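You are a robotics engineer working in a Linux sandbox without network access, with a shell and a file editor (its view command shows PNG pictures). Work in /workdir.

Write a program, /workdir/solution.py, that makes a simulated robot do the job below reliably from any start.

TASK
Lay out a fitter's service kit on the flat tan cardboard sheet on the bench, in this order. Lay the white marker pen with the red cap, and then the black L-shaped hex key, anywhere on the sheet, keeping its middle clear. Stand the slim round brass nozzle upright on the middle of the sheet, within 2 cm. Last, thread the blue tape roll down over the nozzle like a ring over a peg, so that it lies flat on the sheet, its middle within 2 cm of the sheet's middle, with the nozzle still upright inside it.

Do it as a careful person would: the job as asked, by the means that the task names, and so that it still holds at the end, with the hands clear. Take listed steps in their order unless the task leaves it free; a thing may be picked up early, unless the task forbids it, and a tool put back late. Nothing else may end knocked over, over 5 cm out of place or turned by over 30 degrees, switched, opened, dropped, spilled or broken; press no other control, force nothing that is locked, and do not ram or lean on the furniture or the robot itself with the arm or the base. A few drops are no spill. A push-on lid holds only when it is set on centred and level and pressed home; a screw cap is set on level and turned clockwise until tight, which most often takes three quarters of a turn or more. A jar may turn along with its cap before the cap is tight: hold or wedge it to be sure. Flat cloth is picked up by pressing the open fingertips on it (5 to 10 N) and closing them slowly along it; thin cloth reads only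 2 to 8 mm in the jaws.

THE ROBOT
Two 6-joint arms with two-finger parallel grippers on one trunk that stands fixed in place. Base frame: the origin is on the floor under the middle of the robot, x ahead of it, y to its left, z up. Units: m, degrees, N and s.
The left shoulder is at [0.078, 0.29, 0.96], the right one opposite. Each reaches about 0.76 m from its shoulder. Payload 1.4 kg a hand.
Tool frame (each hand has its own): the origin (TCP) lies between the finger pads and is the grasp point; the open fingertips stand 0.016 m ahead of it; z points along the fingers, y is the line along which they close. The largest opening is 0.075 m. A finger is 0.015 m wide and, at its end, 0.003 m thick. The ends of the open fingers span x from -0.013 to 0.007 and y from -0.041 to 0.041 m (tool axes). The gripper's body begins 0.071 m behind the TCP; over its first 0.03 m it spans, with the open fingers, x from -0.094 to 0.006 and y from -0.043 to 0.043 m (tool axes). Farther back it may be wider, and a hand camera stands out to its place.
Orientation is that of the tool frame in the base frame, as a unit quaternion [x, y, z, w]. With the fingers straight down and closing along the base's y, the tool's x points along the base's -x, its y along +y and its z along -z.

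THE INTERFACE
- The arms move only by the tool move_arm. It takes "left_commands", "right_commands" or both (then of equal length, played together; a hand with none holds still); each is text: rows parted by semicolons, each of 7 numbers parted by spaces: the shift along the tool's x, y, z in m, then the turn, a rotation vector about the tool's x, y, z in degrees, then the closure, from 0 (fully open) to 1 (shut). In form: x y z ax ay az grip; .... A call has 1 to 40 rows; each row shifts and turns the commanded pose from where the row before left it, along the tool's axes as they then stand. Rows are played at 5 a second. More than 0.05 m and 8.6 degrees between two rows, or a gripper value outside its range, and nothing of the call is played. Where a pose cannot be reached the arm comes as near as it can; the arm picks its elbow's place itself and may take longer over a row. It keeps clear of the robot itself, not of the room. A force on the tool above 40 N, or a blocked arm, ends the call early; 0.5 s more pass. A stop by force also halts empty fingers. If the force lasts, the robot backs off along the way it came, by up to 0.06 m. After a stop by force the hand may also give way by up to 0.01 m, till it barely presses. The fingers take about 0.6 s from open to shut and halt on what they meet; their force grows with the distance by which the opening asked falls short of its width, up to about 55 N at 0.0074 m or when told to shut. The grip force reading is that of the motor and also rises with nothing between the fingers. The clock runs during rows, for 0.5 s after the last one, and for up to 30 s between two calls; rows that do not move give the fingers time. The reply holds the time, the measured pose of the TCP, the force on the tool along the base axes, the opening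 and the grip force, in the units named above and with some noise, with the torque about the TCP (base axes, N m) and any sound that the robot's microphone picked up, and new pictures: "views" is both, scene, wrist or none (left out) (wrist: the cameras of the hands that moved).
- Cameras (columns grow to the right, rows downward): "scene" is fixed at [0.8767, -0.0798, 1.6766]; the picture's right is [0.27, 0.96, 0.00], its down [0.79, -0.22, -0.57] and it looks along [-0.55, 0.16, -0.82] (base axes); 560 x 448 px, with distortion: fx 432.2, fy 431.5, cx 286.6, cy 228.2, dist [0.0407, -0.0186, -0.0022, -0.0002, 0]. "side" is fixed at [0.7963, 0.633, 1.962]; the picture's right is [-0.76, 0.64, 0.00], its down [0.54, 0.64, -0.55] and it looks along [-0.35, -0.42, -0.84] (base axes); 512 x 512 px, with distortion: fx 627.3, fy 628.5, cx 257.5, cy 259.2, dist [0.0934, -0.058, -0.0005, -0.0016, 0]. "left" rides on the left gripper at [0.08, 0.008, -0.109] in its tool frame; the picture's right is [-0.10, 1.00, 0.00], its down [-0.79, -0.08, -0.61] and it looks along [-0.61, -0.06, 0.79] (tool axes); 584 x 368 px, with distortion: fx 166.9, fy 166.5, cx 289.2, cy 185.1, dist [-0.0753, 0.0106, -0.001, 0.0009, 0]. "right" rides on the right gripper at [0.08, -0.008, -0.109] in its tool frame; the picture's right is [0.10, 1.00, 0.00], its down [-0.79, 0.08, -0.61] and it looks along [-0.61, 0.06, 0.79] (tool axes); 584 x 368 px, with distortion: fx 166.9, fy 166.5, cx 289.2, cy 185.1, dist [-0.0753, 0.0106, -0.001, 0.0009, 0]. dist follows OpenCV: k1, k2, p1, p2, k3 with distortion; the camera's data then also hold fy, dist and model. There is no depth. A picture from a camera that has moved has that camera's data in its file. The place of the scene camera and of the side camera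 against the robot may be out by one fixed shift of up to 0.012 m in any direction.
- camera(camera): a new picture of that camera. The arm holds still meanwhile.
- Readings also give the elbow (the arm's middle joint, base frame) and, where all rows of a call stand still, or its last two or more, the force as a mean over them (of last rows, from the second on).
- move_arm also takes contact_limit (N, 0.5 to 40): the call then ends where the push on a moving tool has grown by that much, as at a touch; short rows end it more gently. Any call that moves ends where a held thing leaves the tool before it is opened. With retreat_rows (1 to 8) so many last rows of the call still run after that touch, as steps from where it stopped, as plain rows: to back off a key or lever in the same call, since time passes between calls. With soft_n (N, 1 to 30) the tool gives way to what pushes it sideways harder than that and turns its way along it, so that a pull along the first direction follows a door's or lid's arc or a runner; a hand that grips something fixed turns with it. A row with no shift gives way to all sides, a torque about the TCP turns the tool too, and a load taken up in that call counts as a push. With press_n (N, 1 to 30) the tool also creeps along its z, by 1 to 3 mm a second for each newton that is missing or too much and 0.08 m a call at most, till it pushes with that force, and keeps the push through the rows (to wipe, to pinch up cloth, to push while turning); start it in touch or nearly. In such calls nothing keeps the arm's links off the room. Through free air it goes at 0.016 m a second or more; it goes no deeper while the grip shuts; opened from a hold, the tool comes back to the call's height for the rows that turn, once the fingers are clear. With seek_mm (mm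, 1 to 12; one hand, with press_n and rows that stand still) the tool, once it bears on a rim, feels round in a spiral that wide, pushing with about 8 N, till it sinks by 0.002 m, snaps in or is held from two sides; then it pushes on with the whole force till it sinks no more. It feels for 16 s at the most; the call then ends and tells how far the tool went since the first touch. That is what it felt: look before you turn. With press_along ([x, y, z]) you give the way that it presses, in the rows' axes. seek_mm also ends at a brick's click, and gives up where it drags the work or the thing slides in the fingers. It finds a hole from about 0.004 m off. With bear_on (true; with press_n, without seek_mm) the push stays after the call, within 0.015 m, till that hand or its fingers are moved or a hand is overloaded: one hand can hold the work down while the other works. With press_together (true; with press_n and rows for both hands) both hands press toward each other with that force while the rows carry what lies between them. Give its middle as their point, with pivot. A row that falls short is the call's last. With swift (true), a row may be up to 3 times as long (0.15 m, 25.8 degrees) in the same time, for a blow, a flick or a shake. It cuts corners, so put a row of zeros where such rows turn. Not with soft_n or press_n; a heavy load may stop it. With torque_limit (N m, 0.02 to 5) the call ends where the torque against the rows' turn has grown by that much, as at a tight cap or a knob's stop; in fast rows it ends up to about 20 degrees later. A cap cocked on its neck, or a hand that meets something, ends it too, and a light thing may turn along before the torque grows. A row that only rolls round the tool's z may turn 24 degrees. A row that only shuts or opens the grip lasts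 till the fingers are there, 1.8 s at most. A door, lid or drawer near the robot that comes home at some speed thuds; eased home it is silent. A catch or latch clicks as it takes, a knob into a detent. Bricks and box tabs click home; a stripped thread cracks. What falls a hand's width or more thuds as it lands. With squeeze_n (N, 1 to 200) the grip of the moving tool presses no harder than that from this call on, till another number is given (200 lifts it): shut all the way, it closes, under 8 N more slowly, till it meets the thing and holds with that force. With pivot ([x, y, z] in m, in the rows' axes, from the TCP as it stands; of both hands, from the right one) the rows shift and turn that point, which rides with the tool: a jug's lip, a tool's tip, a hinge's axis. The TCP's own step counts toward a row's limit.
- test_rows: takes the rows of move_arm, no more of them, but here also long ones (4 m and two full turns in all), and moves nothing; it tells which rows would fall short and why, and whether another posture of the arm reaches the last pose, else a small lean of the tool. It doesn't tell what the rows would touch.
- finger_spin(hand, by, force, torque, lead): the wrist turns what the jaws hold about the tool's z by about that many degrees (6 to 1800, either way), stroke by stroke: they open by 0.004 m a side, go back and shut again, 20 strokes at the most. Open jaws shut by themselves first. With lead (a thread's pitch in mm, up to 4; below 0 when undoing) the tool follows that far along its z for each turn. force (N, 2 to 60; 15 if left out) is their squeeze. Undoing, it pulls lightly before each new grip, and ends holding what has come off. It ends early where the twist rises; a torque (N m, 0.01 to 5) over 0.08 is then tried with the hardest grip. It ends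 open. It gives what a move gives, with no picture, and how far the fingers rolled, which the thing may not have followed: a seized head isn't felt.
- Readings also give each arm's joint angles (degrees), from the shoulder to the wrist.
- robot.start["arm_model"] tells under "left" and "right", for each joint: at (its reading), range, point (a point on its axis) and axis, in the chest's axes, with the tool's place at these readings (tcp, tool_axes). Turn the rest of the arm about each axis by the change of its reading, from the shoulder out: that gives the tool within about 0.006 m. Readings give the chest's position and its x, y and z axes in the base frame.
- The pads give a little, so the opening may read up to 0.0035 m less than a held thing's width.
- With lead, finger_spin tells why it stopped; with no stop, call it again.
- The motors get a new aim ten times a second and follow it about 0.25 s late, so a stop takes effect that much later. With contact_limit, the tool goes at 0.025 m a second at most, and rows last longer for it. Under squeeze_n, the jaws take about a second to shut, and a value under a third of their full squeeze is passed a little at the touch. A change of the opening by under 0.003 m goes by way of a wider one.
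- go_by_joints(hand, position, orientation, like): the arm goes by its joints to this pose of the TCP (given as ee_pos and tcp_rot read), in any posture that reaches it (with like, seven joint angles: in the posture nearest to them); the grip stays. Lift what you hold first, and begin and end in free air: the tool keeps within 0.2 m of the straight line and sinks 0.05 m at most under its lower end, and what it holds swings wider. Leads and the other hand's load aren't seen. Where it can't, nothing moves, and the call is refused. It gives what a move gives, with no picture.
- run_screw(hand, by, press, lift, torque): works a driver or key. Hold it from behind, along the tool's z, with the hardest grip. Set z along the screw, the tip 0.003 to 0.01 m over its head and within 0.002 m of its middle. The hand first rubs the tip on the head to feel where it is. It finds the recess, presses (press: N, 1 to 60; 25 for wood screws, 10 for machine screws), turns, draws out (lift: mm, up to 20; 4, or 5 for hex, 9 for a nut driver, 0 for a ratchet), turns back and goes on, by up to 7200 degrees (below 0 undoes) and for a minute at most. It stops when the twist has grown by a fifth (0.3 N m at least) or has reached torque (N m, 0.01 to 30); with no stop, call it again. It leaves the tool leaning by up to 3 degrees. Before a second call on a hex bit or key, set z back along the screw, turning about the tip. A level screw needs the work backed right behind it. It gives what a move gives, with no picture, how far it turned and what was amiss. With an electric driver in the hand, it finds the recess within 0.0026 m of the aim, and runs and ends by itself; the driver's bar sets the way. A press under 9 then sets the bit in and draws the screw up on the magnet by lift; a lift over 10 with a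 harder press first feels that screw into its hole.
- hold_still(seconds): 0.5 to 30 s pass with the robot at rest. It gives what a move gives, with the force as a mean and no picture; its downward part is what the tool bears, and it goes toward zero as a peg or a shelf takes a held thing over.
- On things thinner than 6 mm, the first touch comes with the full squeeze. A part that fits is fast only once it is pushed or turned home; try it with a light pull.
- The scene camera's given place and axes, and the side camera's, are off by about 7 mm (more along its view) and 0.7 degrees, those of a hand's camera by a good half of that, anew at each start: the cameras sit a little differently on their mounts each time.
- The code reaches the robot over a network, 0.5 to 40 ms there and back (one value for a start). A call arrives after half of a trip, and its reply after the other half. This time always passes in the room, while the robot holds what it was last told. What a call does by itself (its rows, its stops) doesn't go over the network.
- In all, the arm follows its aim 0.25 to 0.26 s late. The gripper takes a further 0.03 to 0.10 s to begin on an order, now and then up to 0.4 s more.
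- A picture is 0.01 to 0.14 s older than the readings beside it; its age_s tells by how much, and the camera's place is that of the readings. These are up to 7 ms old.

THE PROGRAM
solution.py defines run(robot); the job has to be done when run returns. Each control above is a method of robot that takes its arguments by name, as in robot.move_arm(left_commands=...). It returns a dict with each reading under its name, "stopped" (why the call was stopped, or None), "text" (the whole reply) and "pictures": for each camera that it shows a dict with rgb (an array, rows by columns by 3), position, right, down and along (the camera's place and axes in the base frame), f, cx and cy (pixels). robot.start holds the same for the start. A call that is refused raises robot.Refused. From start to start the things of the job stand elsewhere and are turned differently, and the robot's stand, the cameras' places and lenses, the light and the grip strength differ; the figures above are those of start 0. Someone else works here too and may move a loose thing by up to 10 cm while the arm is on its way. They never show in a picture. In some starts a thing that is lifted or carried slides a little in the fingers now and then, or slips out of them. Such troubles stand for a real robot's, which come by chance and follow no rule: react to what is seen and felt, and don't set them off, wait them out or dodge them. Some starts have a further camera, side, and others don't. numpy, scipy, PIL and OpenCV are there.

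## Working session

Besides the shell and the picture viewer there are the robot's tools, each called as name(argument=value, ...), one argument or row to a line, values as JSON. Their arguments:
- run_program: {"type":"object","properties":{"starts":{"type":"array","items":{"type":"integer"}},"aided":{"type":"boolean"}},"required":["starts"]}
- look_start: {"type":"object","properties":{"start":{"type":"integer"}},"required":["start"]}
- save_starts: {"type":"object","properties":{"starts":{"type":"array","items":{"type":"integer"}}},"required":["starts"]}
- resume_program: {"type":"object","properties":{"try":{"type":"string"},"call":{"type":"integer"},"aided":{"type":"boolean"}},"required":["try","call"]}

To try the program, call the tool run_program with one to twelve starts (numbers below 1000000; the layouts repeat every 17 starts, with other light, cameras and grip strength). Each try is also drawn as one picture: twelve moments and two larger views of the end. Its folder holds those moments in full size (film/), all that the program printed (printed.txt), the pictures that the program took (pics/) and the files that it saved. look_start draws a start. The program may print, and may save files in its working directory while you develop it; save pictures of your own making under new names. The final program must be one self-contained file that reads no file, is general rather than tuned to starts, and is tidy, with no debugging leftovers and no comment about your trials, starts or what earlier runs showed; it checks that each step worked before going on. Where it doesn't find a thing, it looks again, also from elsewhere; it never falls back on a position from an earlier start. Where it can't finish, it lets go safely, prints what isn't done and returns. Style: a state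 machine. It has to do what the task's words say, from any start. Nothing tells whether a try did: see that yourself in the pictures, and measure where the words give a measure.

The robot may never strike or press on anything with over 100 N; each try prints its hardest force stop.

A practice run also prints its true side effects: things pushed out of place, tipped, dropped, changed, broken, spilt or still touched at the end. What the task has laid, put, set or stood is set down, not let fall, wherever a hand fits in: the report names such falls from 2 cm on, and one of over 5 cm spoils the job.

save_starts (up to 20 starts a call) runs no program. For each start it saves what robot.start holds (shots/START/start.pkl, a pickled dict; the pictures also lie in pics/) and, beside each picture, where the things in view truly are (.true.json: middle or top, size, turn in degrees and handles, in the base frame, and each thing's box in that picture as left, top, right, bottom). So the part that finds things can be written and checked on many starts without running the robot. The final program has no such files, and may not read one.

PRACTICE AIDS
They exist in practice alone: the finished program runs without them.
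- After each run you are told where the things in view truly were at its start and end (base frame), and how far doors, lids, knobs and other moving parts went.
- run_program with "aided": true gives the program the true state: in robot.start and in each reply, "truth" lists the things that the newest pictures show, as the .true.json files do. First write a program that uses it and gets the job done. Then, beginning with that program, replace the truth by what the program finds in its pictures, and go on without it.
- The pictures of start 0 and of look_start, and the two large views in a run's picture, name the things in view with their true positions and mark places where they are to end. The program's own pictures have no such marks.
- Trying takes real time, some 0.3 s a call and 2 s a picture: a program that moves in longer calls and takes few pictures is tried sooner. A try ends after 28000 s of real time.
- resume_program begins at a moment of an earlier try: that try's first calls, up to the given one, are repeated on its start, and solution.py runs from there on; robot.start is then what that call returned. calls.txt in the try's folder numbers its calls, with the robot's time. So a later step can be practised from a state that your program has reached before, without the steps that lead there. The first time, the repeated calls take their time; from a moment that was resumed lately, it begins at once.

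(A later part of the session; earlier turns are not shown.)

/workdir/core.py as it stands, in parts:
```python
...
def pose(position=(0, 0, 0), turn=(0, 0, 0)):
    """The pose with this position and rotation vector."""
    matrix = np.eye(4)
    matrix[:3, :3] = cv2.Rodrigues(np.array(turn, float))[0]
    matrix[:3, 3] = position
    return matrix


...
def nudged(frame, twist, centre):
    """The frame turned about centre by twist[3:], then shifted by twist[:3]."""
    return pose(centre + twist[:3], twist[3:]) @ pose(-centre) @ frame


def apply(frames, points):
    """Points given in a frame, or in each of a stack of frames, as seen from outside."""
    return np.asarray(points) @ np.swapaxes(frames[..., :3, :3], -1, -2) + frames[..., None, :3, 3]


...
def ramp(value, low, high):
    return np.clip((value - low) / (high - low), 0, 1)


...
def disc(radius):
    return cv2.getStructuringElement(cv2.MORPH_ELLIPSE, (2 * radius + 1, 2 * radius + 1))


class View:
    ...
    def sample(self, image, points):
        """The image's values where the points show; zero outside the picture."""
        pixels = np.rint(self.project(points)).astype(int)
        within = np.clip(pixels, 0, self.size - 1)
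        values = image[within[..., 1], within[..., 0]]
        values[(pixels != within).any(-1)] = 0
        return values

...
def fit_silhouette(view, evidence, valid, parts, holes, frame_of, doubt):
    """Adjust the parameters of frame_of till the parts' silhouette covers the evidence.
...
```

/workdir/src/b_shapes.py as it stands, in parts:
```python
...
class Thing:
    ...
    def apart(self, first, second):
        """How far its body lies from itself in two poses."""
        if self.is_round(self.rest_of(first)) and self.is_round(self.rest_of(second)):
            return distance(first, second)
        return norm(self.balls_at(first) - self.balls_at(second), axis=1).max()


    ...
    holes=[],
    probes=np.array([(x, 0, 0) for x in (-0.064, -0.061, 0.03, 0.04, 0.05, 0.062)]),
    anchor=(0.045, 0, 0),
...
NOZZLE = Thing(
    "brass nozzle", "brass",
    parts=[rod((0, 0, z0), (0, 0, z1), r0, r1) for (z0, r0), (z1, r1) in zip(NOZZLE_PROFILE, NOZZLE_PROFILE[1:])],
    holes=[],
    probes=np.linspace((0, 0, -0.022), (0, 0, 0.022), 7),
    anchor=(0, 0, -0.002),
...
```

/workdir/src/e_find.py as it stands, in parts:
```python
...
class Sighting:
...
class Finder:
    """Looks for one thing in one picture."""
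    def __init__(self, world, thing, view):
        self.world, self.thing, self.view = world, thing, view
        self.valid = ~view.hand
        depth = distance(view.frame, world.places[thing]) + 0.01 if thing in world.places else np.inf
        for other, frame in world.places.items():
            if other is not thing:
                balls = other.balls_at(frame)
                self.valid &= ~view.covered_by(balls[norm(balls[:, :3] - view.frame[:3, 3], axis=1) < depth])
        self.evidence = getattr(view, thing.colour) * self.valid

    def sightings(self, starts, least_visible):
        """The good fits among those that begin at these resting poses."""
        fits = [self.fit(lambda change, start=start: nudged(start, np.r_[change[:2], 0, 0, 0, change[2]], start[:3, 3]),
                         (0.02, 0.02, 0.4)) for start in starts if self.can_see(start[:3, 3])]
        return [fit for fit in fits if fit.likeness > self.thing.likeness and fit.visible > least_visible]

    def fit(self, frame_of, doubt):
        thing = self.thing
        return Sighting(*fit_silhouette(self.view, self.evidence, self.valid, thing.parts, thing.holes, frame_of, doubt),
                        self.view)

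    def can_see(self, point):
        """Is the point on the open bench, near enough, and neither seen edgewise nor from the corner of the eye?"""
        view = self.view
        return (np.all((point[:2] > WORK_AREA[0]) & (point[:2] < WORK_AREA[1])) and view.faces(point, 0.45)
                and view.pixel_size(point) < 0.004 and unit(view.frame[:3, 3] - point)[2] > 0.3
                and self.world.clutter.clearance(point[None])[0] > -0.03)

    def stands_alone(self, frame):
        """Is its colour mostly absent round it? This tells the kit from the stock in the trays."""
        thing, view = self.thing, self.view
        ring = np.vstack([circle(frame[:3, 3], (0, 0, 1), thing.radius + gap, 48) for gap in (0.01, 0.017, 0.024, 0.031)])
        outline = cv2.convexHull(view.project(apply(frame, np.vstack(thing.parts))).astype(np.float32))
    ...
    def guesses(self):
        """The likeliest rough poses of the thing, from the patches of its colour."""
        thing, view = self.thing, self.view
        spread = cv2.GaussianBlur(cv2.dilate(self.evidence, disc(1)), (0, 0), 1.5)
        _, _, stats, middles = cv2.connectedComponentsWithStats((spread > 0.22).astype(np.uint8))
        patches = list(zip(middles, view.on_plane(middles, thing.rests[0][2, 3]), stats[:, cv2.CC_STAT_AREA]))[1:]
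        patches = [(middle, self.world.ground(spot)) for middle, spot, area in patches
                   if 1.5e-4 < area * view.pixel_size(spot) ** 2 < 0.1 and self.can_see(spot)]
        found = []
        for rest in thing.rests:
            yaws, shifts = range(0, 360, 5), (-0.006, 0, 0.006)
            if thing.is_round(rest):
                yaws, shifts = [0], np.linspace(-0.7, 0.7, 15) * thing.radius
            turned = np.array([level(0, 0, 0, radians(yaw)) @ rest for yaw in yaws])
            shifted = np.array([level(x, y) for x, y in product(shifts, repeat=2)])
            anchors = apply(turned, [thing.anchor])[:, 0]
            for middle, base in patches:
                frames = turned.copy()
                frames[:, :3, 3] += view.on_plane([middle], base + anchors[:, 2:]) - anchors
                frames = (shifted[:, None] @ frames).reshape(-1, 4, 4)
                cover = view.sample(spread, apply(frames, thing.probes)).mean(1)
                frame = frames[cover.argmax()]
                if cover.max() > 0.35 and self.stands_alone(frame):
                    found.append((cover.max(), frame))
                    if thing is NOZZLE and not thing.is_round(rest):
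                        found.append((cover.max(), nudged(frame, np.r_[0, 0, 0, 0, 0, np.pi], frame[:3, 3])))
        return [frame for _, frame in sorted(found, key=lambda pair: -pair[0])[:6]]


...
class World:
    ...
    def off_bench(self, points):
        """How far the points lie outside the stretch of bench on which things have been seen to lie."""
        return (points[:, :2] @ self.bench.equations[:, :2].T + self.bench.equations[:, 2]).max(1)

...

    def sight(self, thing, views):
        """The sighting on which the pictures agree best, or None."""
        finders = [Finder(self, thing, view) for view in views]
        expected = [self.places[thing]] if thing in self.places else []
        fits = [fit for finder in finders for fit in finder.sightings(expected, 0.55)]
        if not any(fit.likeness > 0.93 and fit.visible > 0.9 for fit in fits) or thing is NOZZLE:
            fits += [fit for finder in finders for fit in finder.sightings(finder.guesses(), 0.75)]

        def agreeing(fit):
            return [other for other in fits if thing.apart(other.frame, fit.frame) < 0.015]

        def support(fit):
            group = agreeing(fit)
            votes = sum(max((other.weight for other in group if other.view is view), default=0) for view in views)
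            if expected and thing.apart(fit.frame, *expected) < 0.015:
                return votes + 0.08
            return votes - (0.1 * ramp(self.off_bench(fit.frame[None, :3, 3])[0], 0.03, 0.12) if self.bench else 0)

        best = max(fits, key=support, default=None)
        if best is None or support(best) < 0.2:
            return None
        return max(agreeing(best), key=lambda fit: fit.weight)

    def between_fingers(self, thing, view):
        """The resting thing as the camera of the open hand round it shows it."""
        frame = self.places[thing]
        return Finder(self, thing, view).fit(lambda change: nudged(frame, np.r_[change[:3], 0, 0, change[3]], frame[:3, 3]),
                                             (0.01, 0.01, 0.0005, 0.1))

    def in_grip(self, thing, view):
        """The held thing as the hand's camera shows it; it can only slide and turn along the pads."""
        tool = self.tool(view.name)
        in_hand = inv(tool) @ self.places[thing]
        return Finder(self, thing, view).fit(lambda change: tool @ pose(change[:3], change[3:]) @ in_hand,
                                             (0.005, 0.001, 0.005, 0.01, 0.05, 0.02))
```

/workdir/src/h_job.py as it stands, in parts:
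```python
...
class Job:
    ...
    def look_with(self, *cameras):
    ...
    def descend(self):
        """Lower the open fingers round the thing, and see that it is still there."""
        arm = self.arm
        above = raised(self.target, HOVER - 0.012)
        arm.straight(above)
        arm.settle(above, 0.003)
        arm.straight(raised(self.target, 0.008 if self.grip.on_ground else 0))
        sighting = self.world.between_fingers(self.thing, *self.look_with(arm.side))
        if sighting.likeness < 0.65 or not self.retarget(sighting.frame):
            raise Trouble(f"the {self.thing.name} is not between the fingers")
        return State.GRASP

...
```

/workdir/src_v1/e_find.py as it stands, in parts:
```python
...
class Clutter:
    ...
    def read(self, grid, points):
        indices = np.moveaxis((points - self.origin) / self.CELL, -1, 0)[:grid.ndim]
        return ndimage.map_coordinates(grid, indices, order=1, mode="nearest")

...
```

View /workdir/v/a.png

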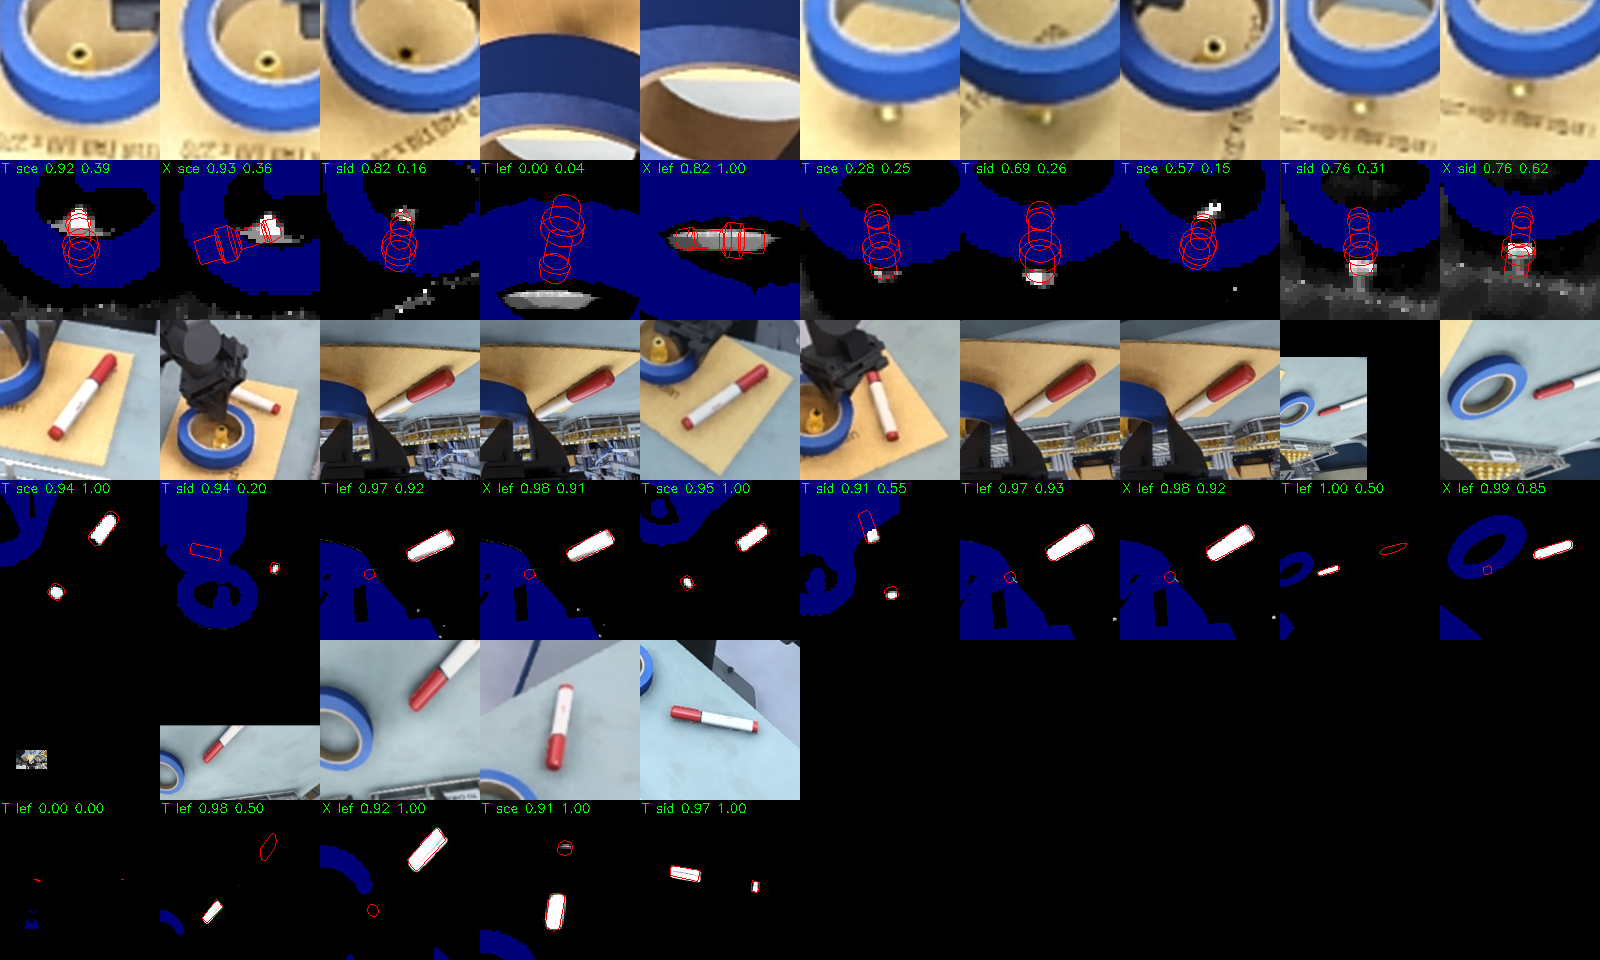

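```bash
cd /workdir; python - <<'E'
p='/workdir/src/b_shapes.py'; s=open(p).read()
s=s.replace("for x in (-0.064, -0.061, 0.03, 0.04, 0.05, 0.062)","for x in (-0.065, -0.063, -0.061, 0.03, 0.046, 0.062)")
open(p,'w').write(s)
p='/workdir/src/e_find.py'; s=open(p).read()
a=s.index('    def sightings('); b=s.index('    def can_see(')
s=s[:a]+'''    def fit(self, frame_of, doubt):
        thing, view = self.thing, self.view
        frame, likeness, visible = fit_silhouette(view, self.evidence, self.valid, thing.parts, thing.holes, frame_of, doubt)
        probes = apply(frame, thing.probes)
        in_view = view.sample(self.valid, probes)
        lacking = np.mean(in_view & (view.sample(self.spread, probes) < 0.04))
        return Sighting(frame, likeness * ramp(lacking, 0.8, 0.2), min(visible, in_view.mean()), view)

    def fit_resting(self, start):
        """Fit the place and heading of the thing, which rests about in this pose."""
        return self.fit(lambda change: nudged(start, np.r_[change[:2], 0, 0, 0, change[2]], start[:3, 3]), (0.02, 0.02, 0.4))

    def sightings(self, starts):
        return [self.fit_resting(start) for start in starts if self.can_see(start[:3, 3])]

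'''+s[b:]
s=s.replace('''* self.valid

''','''* self.valid
        self.spread = cv2.GaussianBlur(cv2.dilate(self.evidence, disc(1)), (0, 0), 1.5)

''',1)
s=s.replace('''        spread = cv2.GaussianBlur(cv2.dilate(self.evidence, disc(1)), (0, 0), 1.5)
        _, _, stats''','''        _, _, stats''').replace("WithStats((spread >","WithStats((self.spread >").replace("cover = view.sample(spread,","cover = view.sample(self.spread,")
a=s.index('    def sight(self'); b=s.index('    def between_fingers(')
s=s[:a]+'''    def sight(self, thing, views):
        """The sighting on which the pictures agree best, or None."""
        finders = [Finder(self, thing, view) for view in views]
        expected = [self.places[thing]] if thing in self.places else []
        fits = [fit for finder in finders for fit in finder.sightings(expected) if fit.visible > 0.55]
        hidden = expected and not any(fit.visible > 0.8 for fit in fits)
        if thing is NOZZLE or not any(fit.likeness > 0.93 and fit.visible > 0.9 for fit in fits):
            fits += [fit for finder in finders for fit in finder.sightings(finder.guesses()) if fit.visible > 0.75]
        fits = [fit for fit in fits if fit.likeness > thing.likeness]

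        def agreeing(fit):
            return [other for other in fits if thing.apart(other.frame, fit.frame) < 0.015]

        def support(fit):
            """A new place needs more votes than the old one, and many more while that is merely hidden."""
            group = agreeing(fit)
            votes = sum(max((other.weight for other in group if other.view is view), default=0) for view in views)
            if expected and thing.apart(fit.frame, *expected) < 0.015:
                return votes + 0.08
            outlying = ramp(self.off_bench(fit.frame[None, :3, 3])[0], 0.03, 0.12) if self.bench else 0
            return votes - 0.1 * outlying - (0.25 if hidden else 0)

        best = max(fits, key=support, default=None)
        if best is None or support(best) < 0.2:
            return None
        return max(agreeing(best), key=lambda fit: fit.weight)

'''+s[s.index('    def in_grip('):]
open(p,'w').write(s)
p='/workdir/src/h_job.py'; s=open(p).read()
s=s.replace('''        sighting = self.world.between_fingers(self.thing, *self.look_with(arm.side))
''','''        sighting = Finder(self.world, self.thing, *self.look_with(arm.side)).fit_resting(self.world.places[self.thing])
''')
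open(p,'w').write(s)
E
./build.sh dev; export OMP_NUM_THREADS=1 OPENBLAS_NUM_THREADS=1; python t_see.py '00[567]*' | grep '#'; echo noside;  python t_see.py noside '00[567]*' | grep '#'
```

```text
007_start13 0.8s/look med [4, 3, 2, 2] #132 carry:tape r WRONG mar 16
007_start9 0.6s/look med [4, 2, 2, 2] #200 carry:tape r WRONG mar 14
noside
006_start5 0.5s/look med [6, 1, 2, 1] #138 carry:tape r WRONG bra 192; #154 carry:tape r WRONG bra 192
006_start6 0.6s/look med [6, 2, 2, 3] #31 search:marke miss mar
007_start11 0.6s/look med [4, 3, 3, 3] #116 approach:tap WRONG bra 257
007_start13 0.6s/look med [4, 3, 2, 2] #132 carry:tape r WRONG mar 16
007_start15 0.6s/look med [5, 3, 4, 3] #198 approach:hex miss hex
007_start9 0.4s/look med [4, 2, 2, 2] #200 carry:tape r WRONG mar 14
```

```bash
cd /workdir && ls && wc -l src/* && cat build.sh && cat src/a_geometry.py src/b_shapes.py
```

```text
build.sh
cal.py
cal2.py
cal3.py
col.py
core.py
ev.py
explore_base.py
fing.py
kin.py
lst.py
mont.py
pics
rp.py
runs
shots
solution.py
src
src_v1
start0
t_cal.py
t_cal2.py
t_dbg.py
t_find.py
t_hand.py
t_see.py
t_shape.py
t_trk.py
v
  134 src/a_geometry.py
  144 src/b_shapes.py
  210 src/c_vision.py
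  147 src/d_calib.py
  248 src/e_find.py
  208 src/f_plan.py
  134 src/g_arm.py
  365 src/h_job.py
   69 src/z_dev.py
 1659 total
#!/bin/bash
cd /workdir; cat src/[a-y]_*.py > core.py
if [ "$1" = final ]; then cp core.py solution.py; elif [ "$1" = dev ]; then cat core.py src/z_dev.py > solution.py; fi
"""Lay out a fitter's service kit on the cardboard sheet.

A state machine (class Job) moves one thing at a time: marker, hex key, nozzle,
tape roll. Before each step it looks at what is really done, so a thing that
was moved, missed or dropped is simply taken up again.

Poses are 4 x 4 matrices in the bench frame: the base frame, raised so that
z = 0 is the top of the bench. Lengths are in m and angles in radians. The
sheet's edges serve as a calibration target: each picture of them corrects
what the arms read and where the cameras are thought to be.
"""

from contextlib import suppress
from dataclasses import dataclass
from enum import Enum, auto
from functools import cached_property
from itertools import product

import cv2
import numpy as np
from numpy import radians
from numpy.linalg import inv, norm
from scipy import ndimage
from scipy.linalg import block_diag
from scipy.optimize import least_squares
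from scipy.spatial import ConvexHull, cKDTree
from scipy.spatial.transform import Rotation

SIDES = {"left": 1, "right": -1}
BENCH_HEIGHT, BENCH_HEIGHT_DOUBT = 0.76, 0.02
WORK_AREA = np.array([[0.2, -0.7], [0.8, 0.7]])
SHEET_HALF = np.array([0.085, 0.16])
SHEET_TOP = 0.003
FULL_OPENING = 0.075


# ---------------------------------------------------------------- geometry

def pose(position=(0, 0, 0), turn=(0, 0, 0)):
    """The pose with this position and rotation vector."""
    matrix = np.eye(4)
    matrix[:3, :3] = cv2.Rodrigues(np.array(turn, float))[0]
    matrix[:3, 3] = position
    return matrix


def level(x, y, z=0.0, yaw=0.0):
    return pose((x, y, z), (0, 0, yaw))


def raised(frame, height):
    return level(0, 0, height) @ frame


def nudged(frame, twist, centre):
    """The frame turned about centre by twist[3:], then shifted by twist[:3]."""
    return pose(centre + twist[:3], twist[3:]) @ pose(-centre) @ frame


def apply(frames, points):
    """Points given in a frame, or in each of a stack of frames, as seen from outside."""
    return np.asarray(points) @ np.swapaxes(frames[..., :3, :3], -1, -2) + frames[..., None, :3, 3]


def turn_of(frames):
    return Rotation.from_matrix(frames[..., :3, :3]).as_rotvec()


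def distance(a, b):
    return norm(a[..., :3, 3] - b[..., :3, 3], axis=-1)


def unit(vectors):
    return vectors / (norm(vectors, axis=-1, keepdims=True) + 1e-12)


def ramp(value, low, high):
    return np.clip((value - low) / (high - low), 0, 1)


class Chain:
    """Kinematics of one arm in the base frame, for stacks of postures."""

    def __init__(self, start, side):
        model = start["arm_model"][side]
        chest = pose(start["chest position"], turn_of(np.array(start["chest axes"]).T))
        self.joints = np.flatnonzero(norm(model["axis"], axis=1) > 0.5)
        self.zero = radians(model["at"])[self.joints]
        self.low, self.high = radians(model["range"])[self.joints].T
        self.low[2] += radians(20)  # the elbow is never to be stretched
        self.points = apply(chest, model["point"])[self.joints]
        self.axes = unit(np.array(model["axis"])[self.joints] @ chest[:3, :3].T)
        self.tool = chest @ pose(model["tcp"], turn_of(np.array(model["tool_axes"]).T))
        self.twists = np.zeros((6, 4, 4))
        for twist, axis, point in zip(self.twists, self.axes, self.points):
            twist[:3, :3] = np.cross(np.eye(3), axis)
            twist[:3, 3] = np.cross(point, axis)
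        self.working = radians([0, 50, 70, 45, 90, 0])

    def forward(self, angles):
        """The tool's pose and its Jacobian."""
        turns = np.asarray(angles) - self.zero
        frame, axes, points = np.eye(4), [], []
        for joint, twist in enumerate(self.twists):
            turn = turns[..., joint, None, None]
            frame = frame @ (np.eye(4) + np.sin(turn) * twist + (1 - np.cos(turn)) * (twist @ twist))
            axes.append(frame[..., :3, :3] @ self.axes[joint])
            points.append(frame[..., :3, :3] @ self.points[joint] + frame[..., :3, 3])
        tool, axes, points = frame @ self.tool, np.stack(axes, -2), np.stack(points, -2)
        columns = np.concatenate([np.cross(axes, tool[..., None, :3, 3] - points), axes], -1)
        return tool, np.swapaxes(columns, -1, -2)

    def inverse(self, tools):
        """Joint angles for a stack of tool poses, and which of the poses they truly give."""
        angles = np.tile(self.working, (len(tools), 1))
        weight = np.array([1, 1, 1, 0.2, 0.2, 0.2])[:, None]
        unsolved = np.arange(len(tools))
        for _ in range(30):
            if not len(unsolved):
                break
            here, jacobian = self.forward(angles[unsolved])
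            goal = tools[unsolved]
            error = np.c_[goal[:, :3, 3] - here[:, :3, 3], turn_of(goal @ inv(here))][..., None] * weight
            far = norm(error, axis=(1, 2)) > 5e-5
            unsolved, error, jacobian = unsolved[far], error[far], jacobian[far] * weight
            transposed = np.swapaxes(jacobian, 1, 2)
            step = np.linalg.solve(transposed @ jacobian + 1e-4 * np.eye(6), transposed @ error)[..., 0]
            step /= np.maximum(1, abs(step).max(1, keepdims=True) / 0.4)
            angles[unsolved] = np.clip(angles[unsolved] + step, self.low - 0.15, self.high + 0.15)
        return angles, ~np.isin(np.arange(len(tools)), unsolved)

    def room(self, angles):
        """How far the joints are from the nearest of their limits."""
        return np.minimum(angles - self.low, self.high - angles).min(-1)


# ------------------------------------------------------------------ shapes

def circle(centre, axis, radius, count=16):
    across = np.linalg.svd(np.array([axis], float))[2][1:]
    angles = np.linspace(0, 2 * np.pi, count, endpoint=False)
    return np.array(centre) + radius * np.c_[np.cos(angles), np.sin(angles)] @ across


def rod(start, end, radius, end_radius=None, count=16):
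    """Corner points of a cylinder or cone."""
    axis = np.subtract(end, start)
    return np.vstack([circle(start, axis, radius, count), circle(end, axis, end_radius or radius, count)])


def beads(start, end, radius, count):
    """A row of balls, as rows of x, y, z and radius."""
    return np.c_[np.linspace(start, end, count), np.full(count, radius)]


FINGER_FRONT = 0.005
FINGER_SECTIONS = np.array([  # z, back edge (x) and thickness, in the tool frame
    [0.0155, -0.005, 0.0015], [-0.002, -0.0165, 0.0055], [-0.0105, -0.0225, 0.008],
    [-0.0325, -0.04, 0.0175], [-0.052, -0.075, 0.025], [-0.064, -0.09, 0.025]])


def finger_parts(gap):
    """Convex pieces of both fingers in the tool frame."""
    return [np.array([(x, sign * (gap / 2 + y), z) for z, back, thickness in FINGER_SECTIONS[i:i + 2]
                      for x in (back, FINGER_FRONT) for y in (0, thickness)])
            for sign in (1, -1) for i in range(len(FINGER_SECTIONS) - 1)]


HAND_BODY = [np.array(list(product((-0.094, 0.006), (-0.047, 0.047), (-0.064, -0.1)))),
             rod((-0.044, 0, -0.1), (-0.044, 0, -0.26), 0.04, 0.085),
             rod((-0.02, 0, -0.12), (0.11, 0, -0.12), 0.025)]


def hand_balls(gap):
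    """Balls on the hand's skin in the tool frame: those of the fingers' ends, and those of the rest."""
    heights = np.array([0.0155, 0.007, -0.002, -0.011, -0.021, -0.032, -0.043, -0.054, -0.064])
    backs, thicknesses = (np.interp(-heights, -FINGER_SECTIONS[:, 0], FINGER_SECTIONS[:, i]) for i in (1, 2))
    balls = [beads((back, sign * (gap / 2 + thickness), z), (FINGER_FRONT, sign * (gap / 2 + thickness), z),
                   0, 2 + int(-back / 0.018))
             for z, back, thickness in zip(heights, backs, thicknesses) for sign in (1, -1)]
    balls += [beads((x, -0.04, -0.08), (x, 0.04, -0.08), 0.01, 4) for x in (-0.086, -0.002)]
    balls += [[(0.083, 0, -0.114, 0.021), (-0.044, 0, -0.13, 0.035), (-0.044, 0, -0.19, 0.06)]]
    balls = np.vstack(balls)
    ends = balls[:, 2] > -0.025
    return balls[ends], balls[~ends]


def tool_pose(position, heading, tilt, roll=0.0):
    """Fingers down, then tilted to point toward the heading, then rolled about the heading."""
    return level(*position, heading) @ pose(turn=(roll, 0, 0)) @ pose(turn=(0, np.pi - tilt, 0))


def heading_of(tool):
    return np.arctan2(-tool[..., 0, 1], tool[..., 1, 1])


@dataclass(eq=False)
class Thing:
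    """A thing of the kit, in its own frame, whose origin is about its centre of mass."""
    name: str
    colour: str         # the map of View in which it shows
    parts: list         # convex pieces of that colour
    holes: list         # convex pieces that hide the colour
    probes: np.ndarray  # points that always show the colour
    anchor: tuple       # the middle of its largest patch of colour
    balls: np.ndarray   # its whole body
    rests: list         # the ways it can lie on a level surface
    likeness: float     # the least likeness of silhouette that counts as a sighting

    @property
    def radius(self):
        return (norm(self.balls[:, :3], axis=1) + self.balls[:, 3]).max()

    def balls_at(self, frame):
        return np.c_[apply(frame, self.balls[:, :3]), self.balls[:, 3]]

    def rest_of(self, frame):
        return max(self.rests, key=lambda rest: rest[2, :3] @ frame[2, :3])

    def is_round(self, rest):
        """Does it look the same at any heading, resting this way?"""
        return self in (NOZZLE, TAPE) and rest is self.rests[0]

    def apart(self, first, second):
        """How far its body lies from itself in two poses."""
        if self.is_round(self.rest_of(first)) and self.is_round(self.rest_of(second)):
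            return distance(first, second)
        return norm(self.balls_at(first) - self.balls_at(second), axis=1).max()


MARKER = Thing(
    "marker pen", "red",
    parts=[rod((0.024, 0, 0), (0.0675, 0, 0), 0.009, 0.008), rod((-0.0675, 0, 0), (-0.058, 0, 0), 0.008)],
    holes=[],
    probes=np.array([(x, 0, 0) for x in (-0.065, -0.063, -0.061, 0.03, 0.046, 0.062)]),
    anchor=(0.045, 0, 0),
    balls=beads((-0.059, 0, 0), (0.059, 0, 0), 0.009, 13),
    rests=[level(0, 0, 0.009)],
    likeness=0.8)

KEY_TIP, KEY_BEND, KEY_TOE = np.array([(-0.059, -0.005, 0), (0.0335, -0.005, 0), (0.0335, 0.0285, 0)])
KEY_BALLS = np.vstack([beads(KEY_TIP, KEY_BEND, 0.0025, 14), beads(KEY_BEND, KEY_TOE, 0.0025, 6)])
KEY = Thing(
    "hex key", "dark",
    parts=[rod(KEY_TIP, KEY_BEND - (0.004, 0, 0), 0.0027), rod(KEY_BEND + (0, 0.004, 0), KEY_TOE, 0.0027),
           rod(KEY_BEND - (0.005, 0, 0), KEY_BEND + (0, 0.005, 0), 0.0027)],
    holes=[],
    probes=KEY_BALLS[:, :3],
    anchor=(0, 0, 0),
    balls=KEY_BALLS,
    rests=[level(0, 0, 0.0025), pose((0, 0, 0.0025), (np.pi, 0, 0))],
    likeness=0.86)

NOZZLE_PROFILE = [(-0.025, 0.0075), (-0.0125, 0.0075), (-0.012, 0.0107), (-0.004, 0.0107), (0.0, 0.0059),
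                  (0.016, 0.0059), (0.018, 0.0072), (0.025, 0.0057)]
NOZZLE = Thing(
    "brass nozzle", "brass",
    parts=[rod((0, 0, z0), (0, 0, z1), r0, r1) for (z0, r0), (z1, r1) in zip(NOZZLE_PROFILE, NOZZLE_PROFILE[1:])],
    holes=[],
    probes=np.linspace((0, 0, -0.022), (0, 0, 0.022), 7),
    anchor=(0, 0, -0.002),
    balls=np.vstack([beads((0, 0, -0.018), (0, 0, 0.018), 0.007, 6), [(0, 0, -0.007, 0.011)]]),
    rests=[level(0, 0, 0.025), pose((0, 0, 0.0105), (0, np.pi / 2, 0))],
    likeness=0.78)

TAPE_WALL = 0.047
TAPE = Thing(
    "tape roll", "blue",
    parts=[rod((0, 0, -0.0125), (0, 0, 0.0125), 0.056, count=48)],
    holes=[circle((0, 0, 0.0125), (0, 0, 1), 0.041, 48)],
    probes=circle((0, 0, 0.0125), (0, 0, 1), 0.049),
    anchor=(0, 0, 0.005),
    balls=np.vstack([np.c_[circle((0, 0, z), (0, 0, 1), TAPE_WALL, 30), np.full(30, 0.009)]
                     for z in (-0.0035, 0.0035)]),
    rests=[level(0, 0, 0.0125)],
    likeness=0.8)

KIT = (MARKER, KEY, NOZZLE, TAPE)
```

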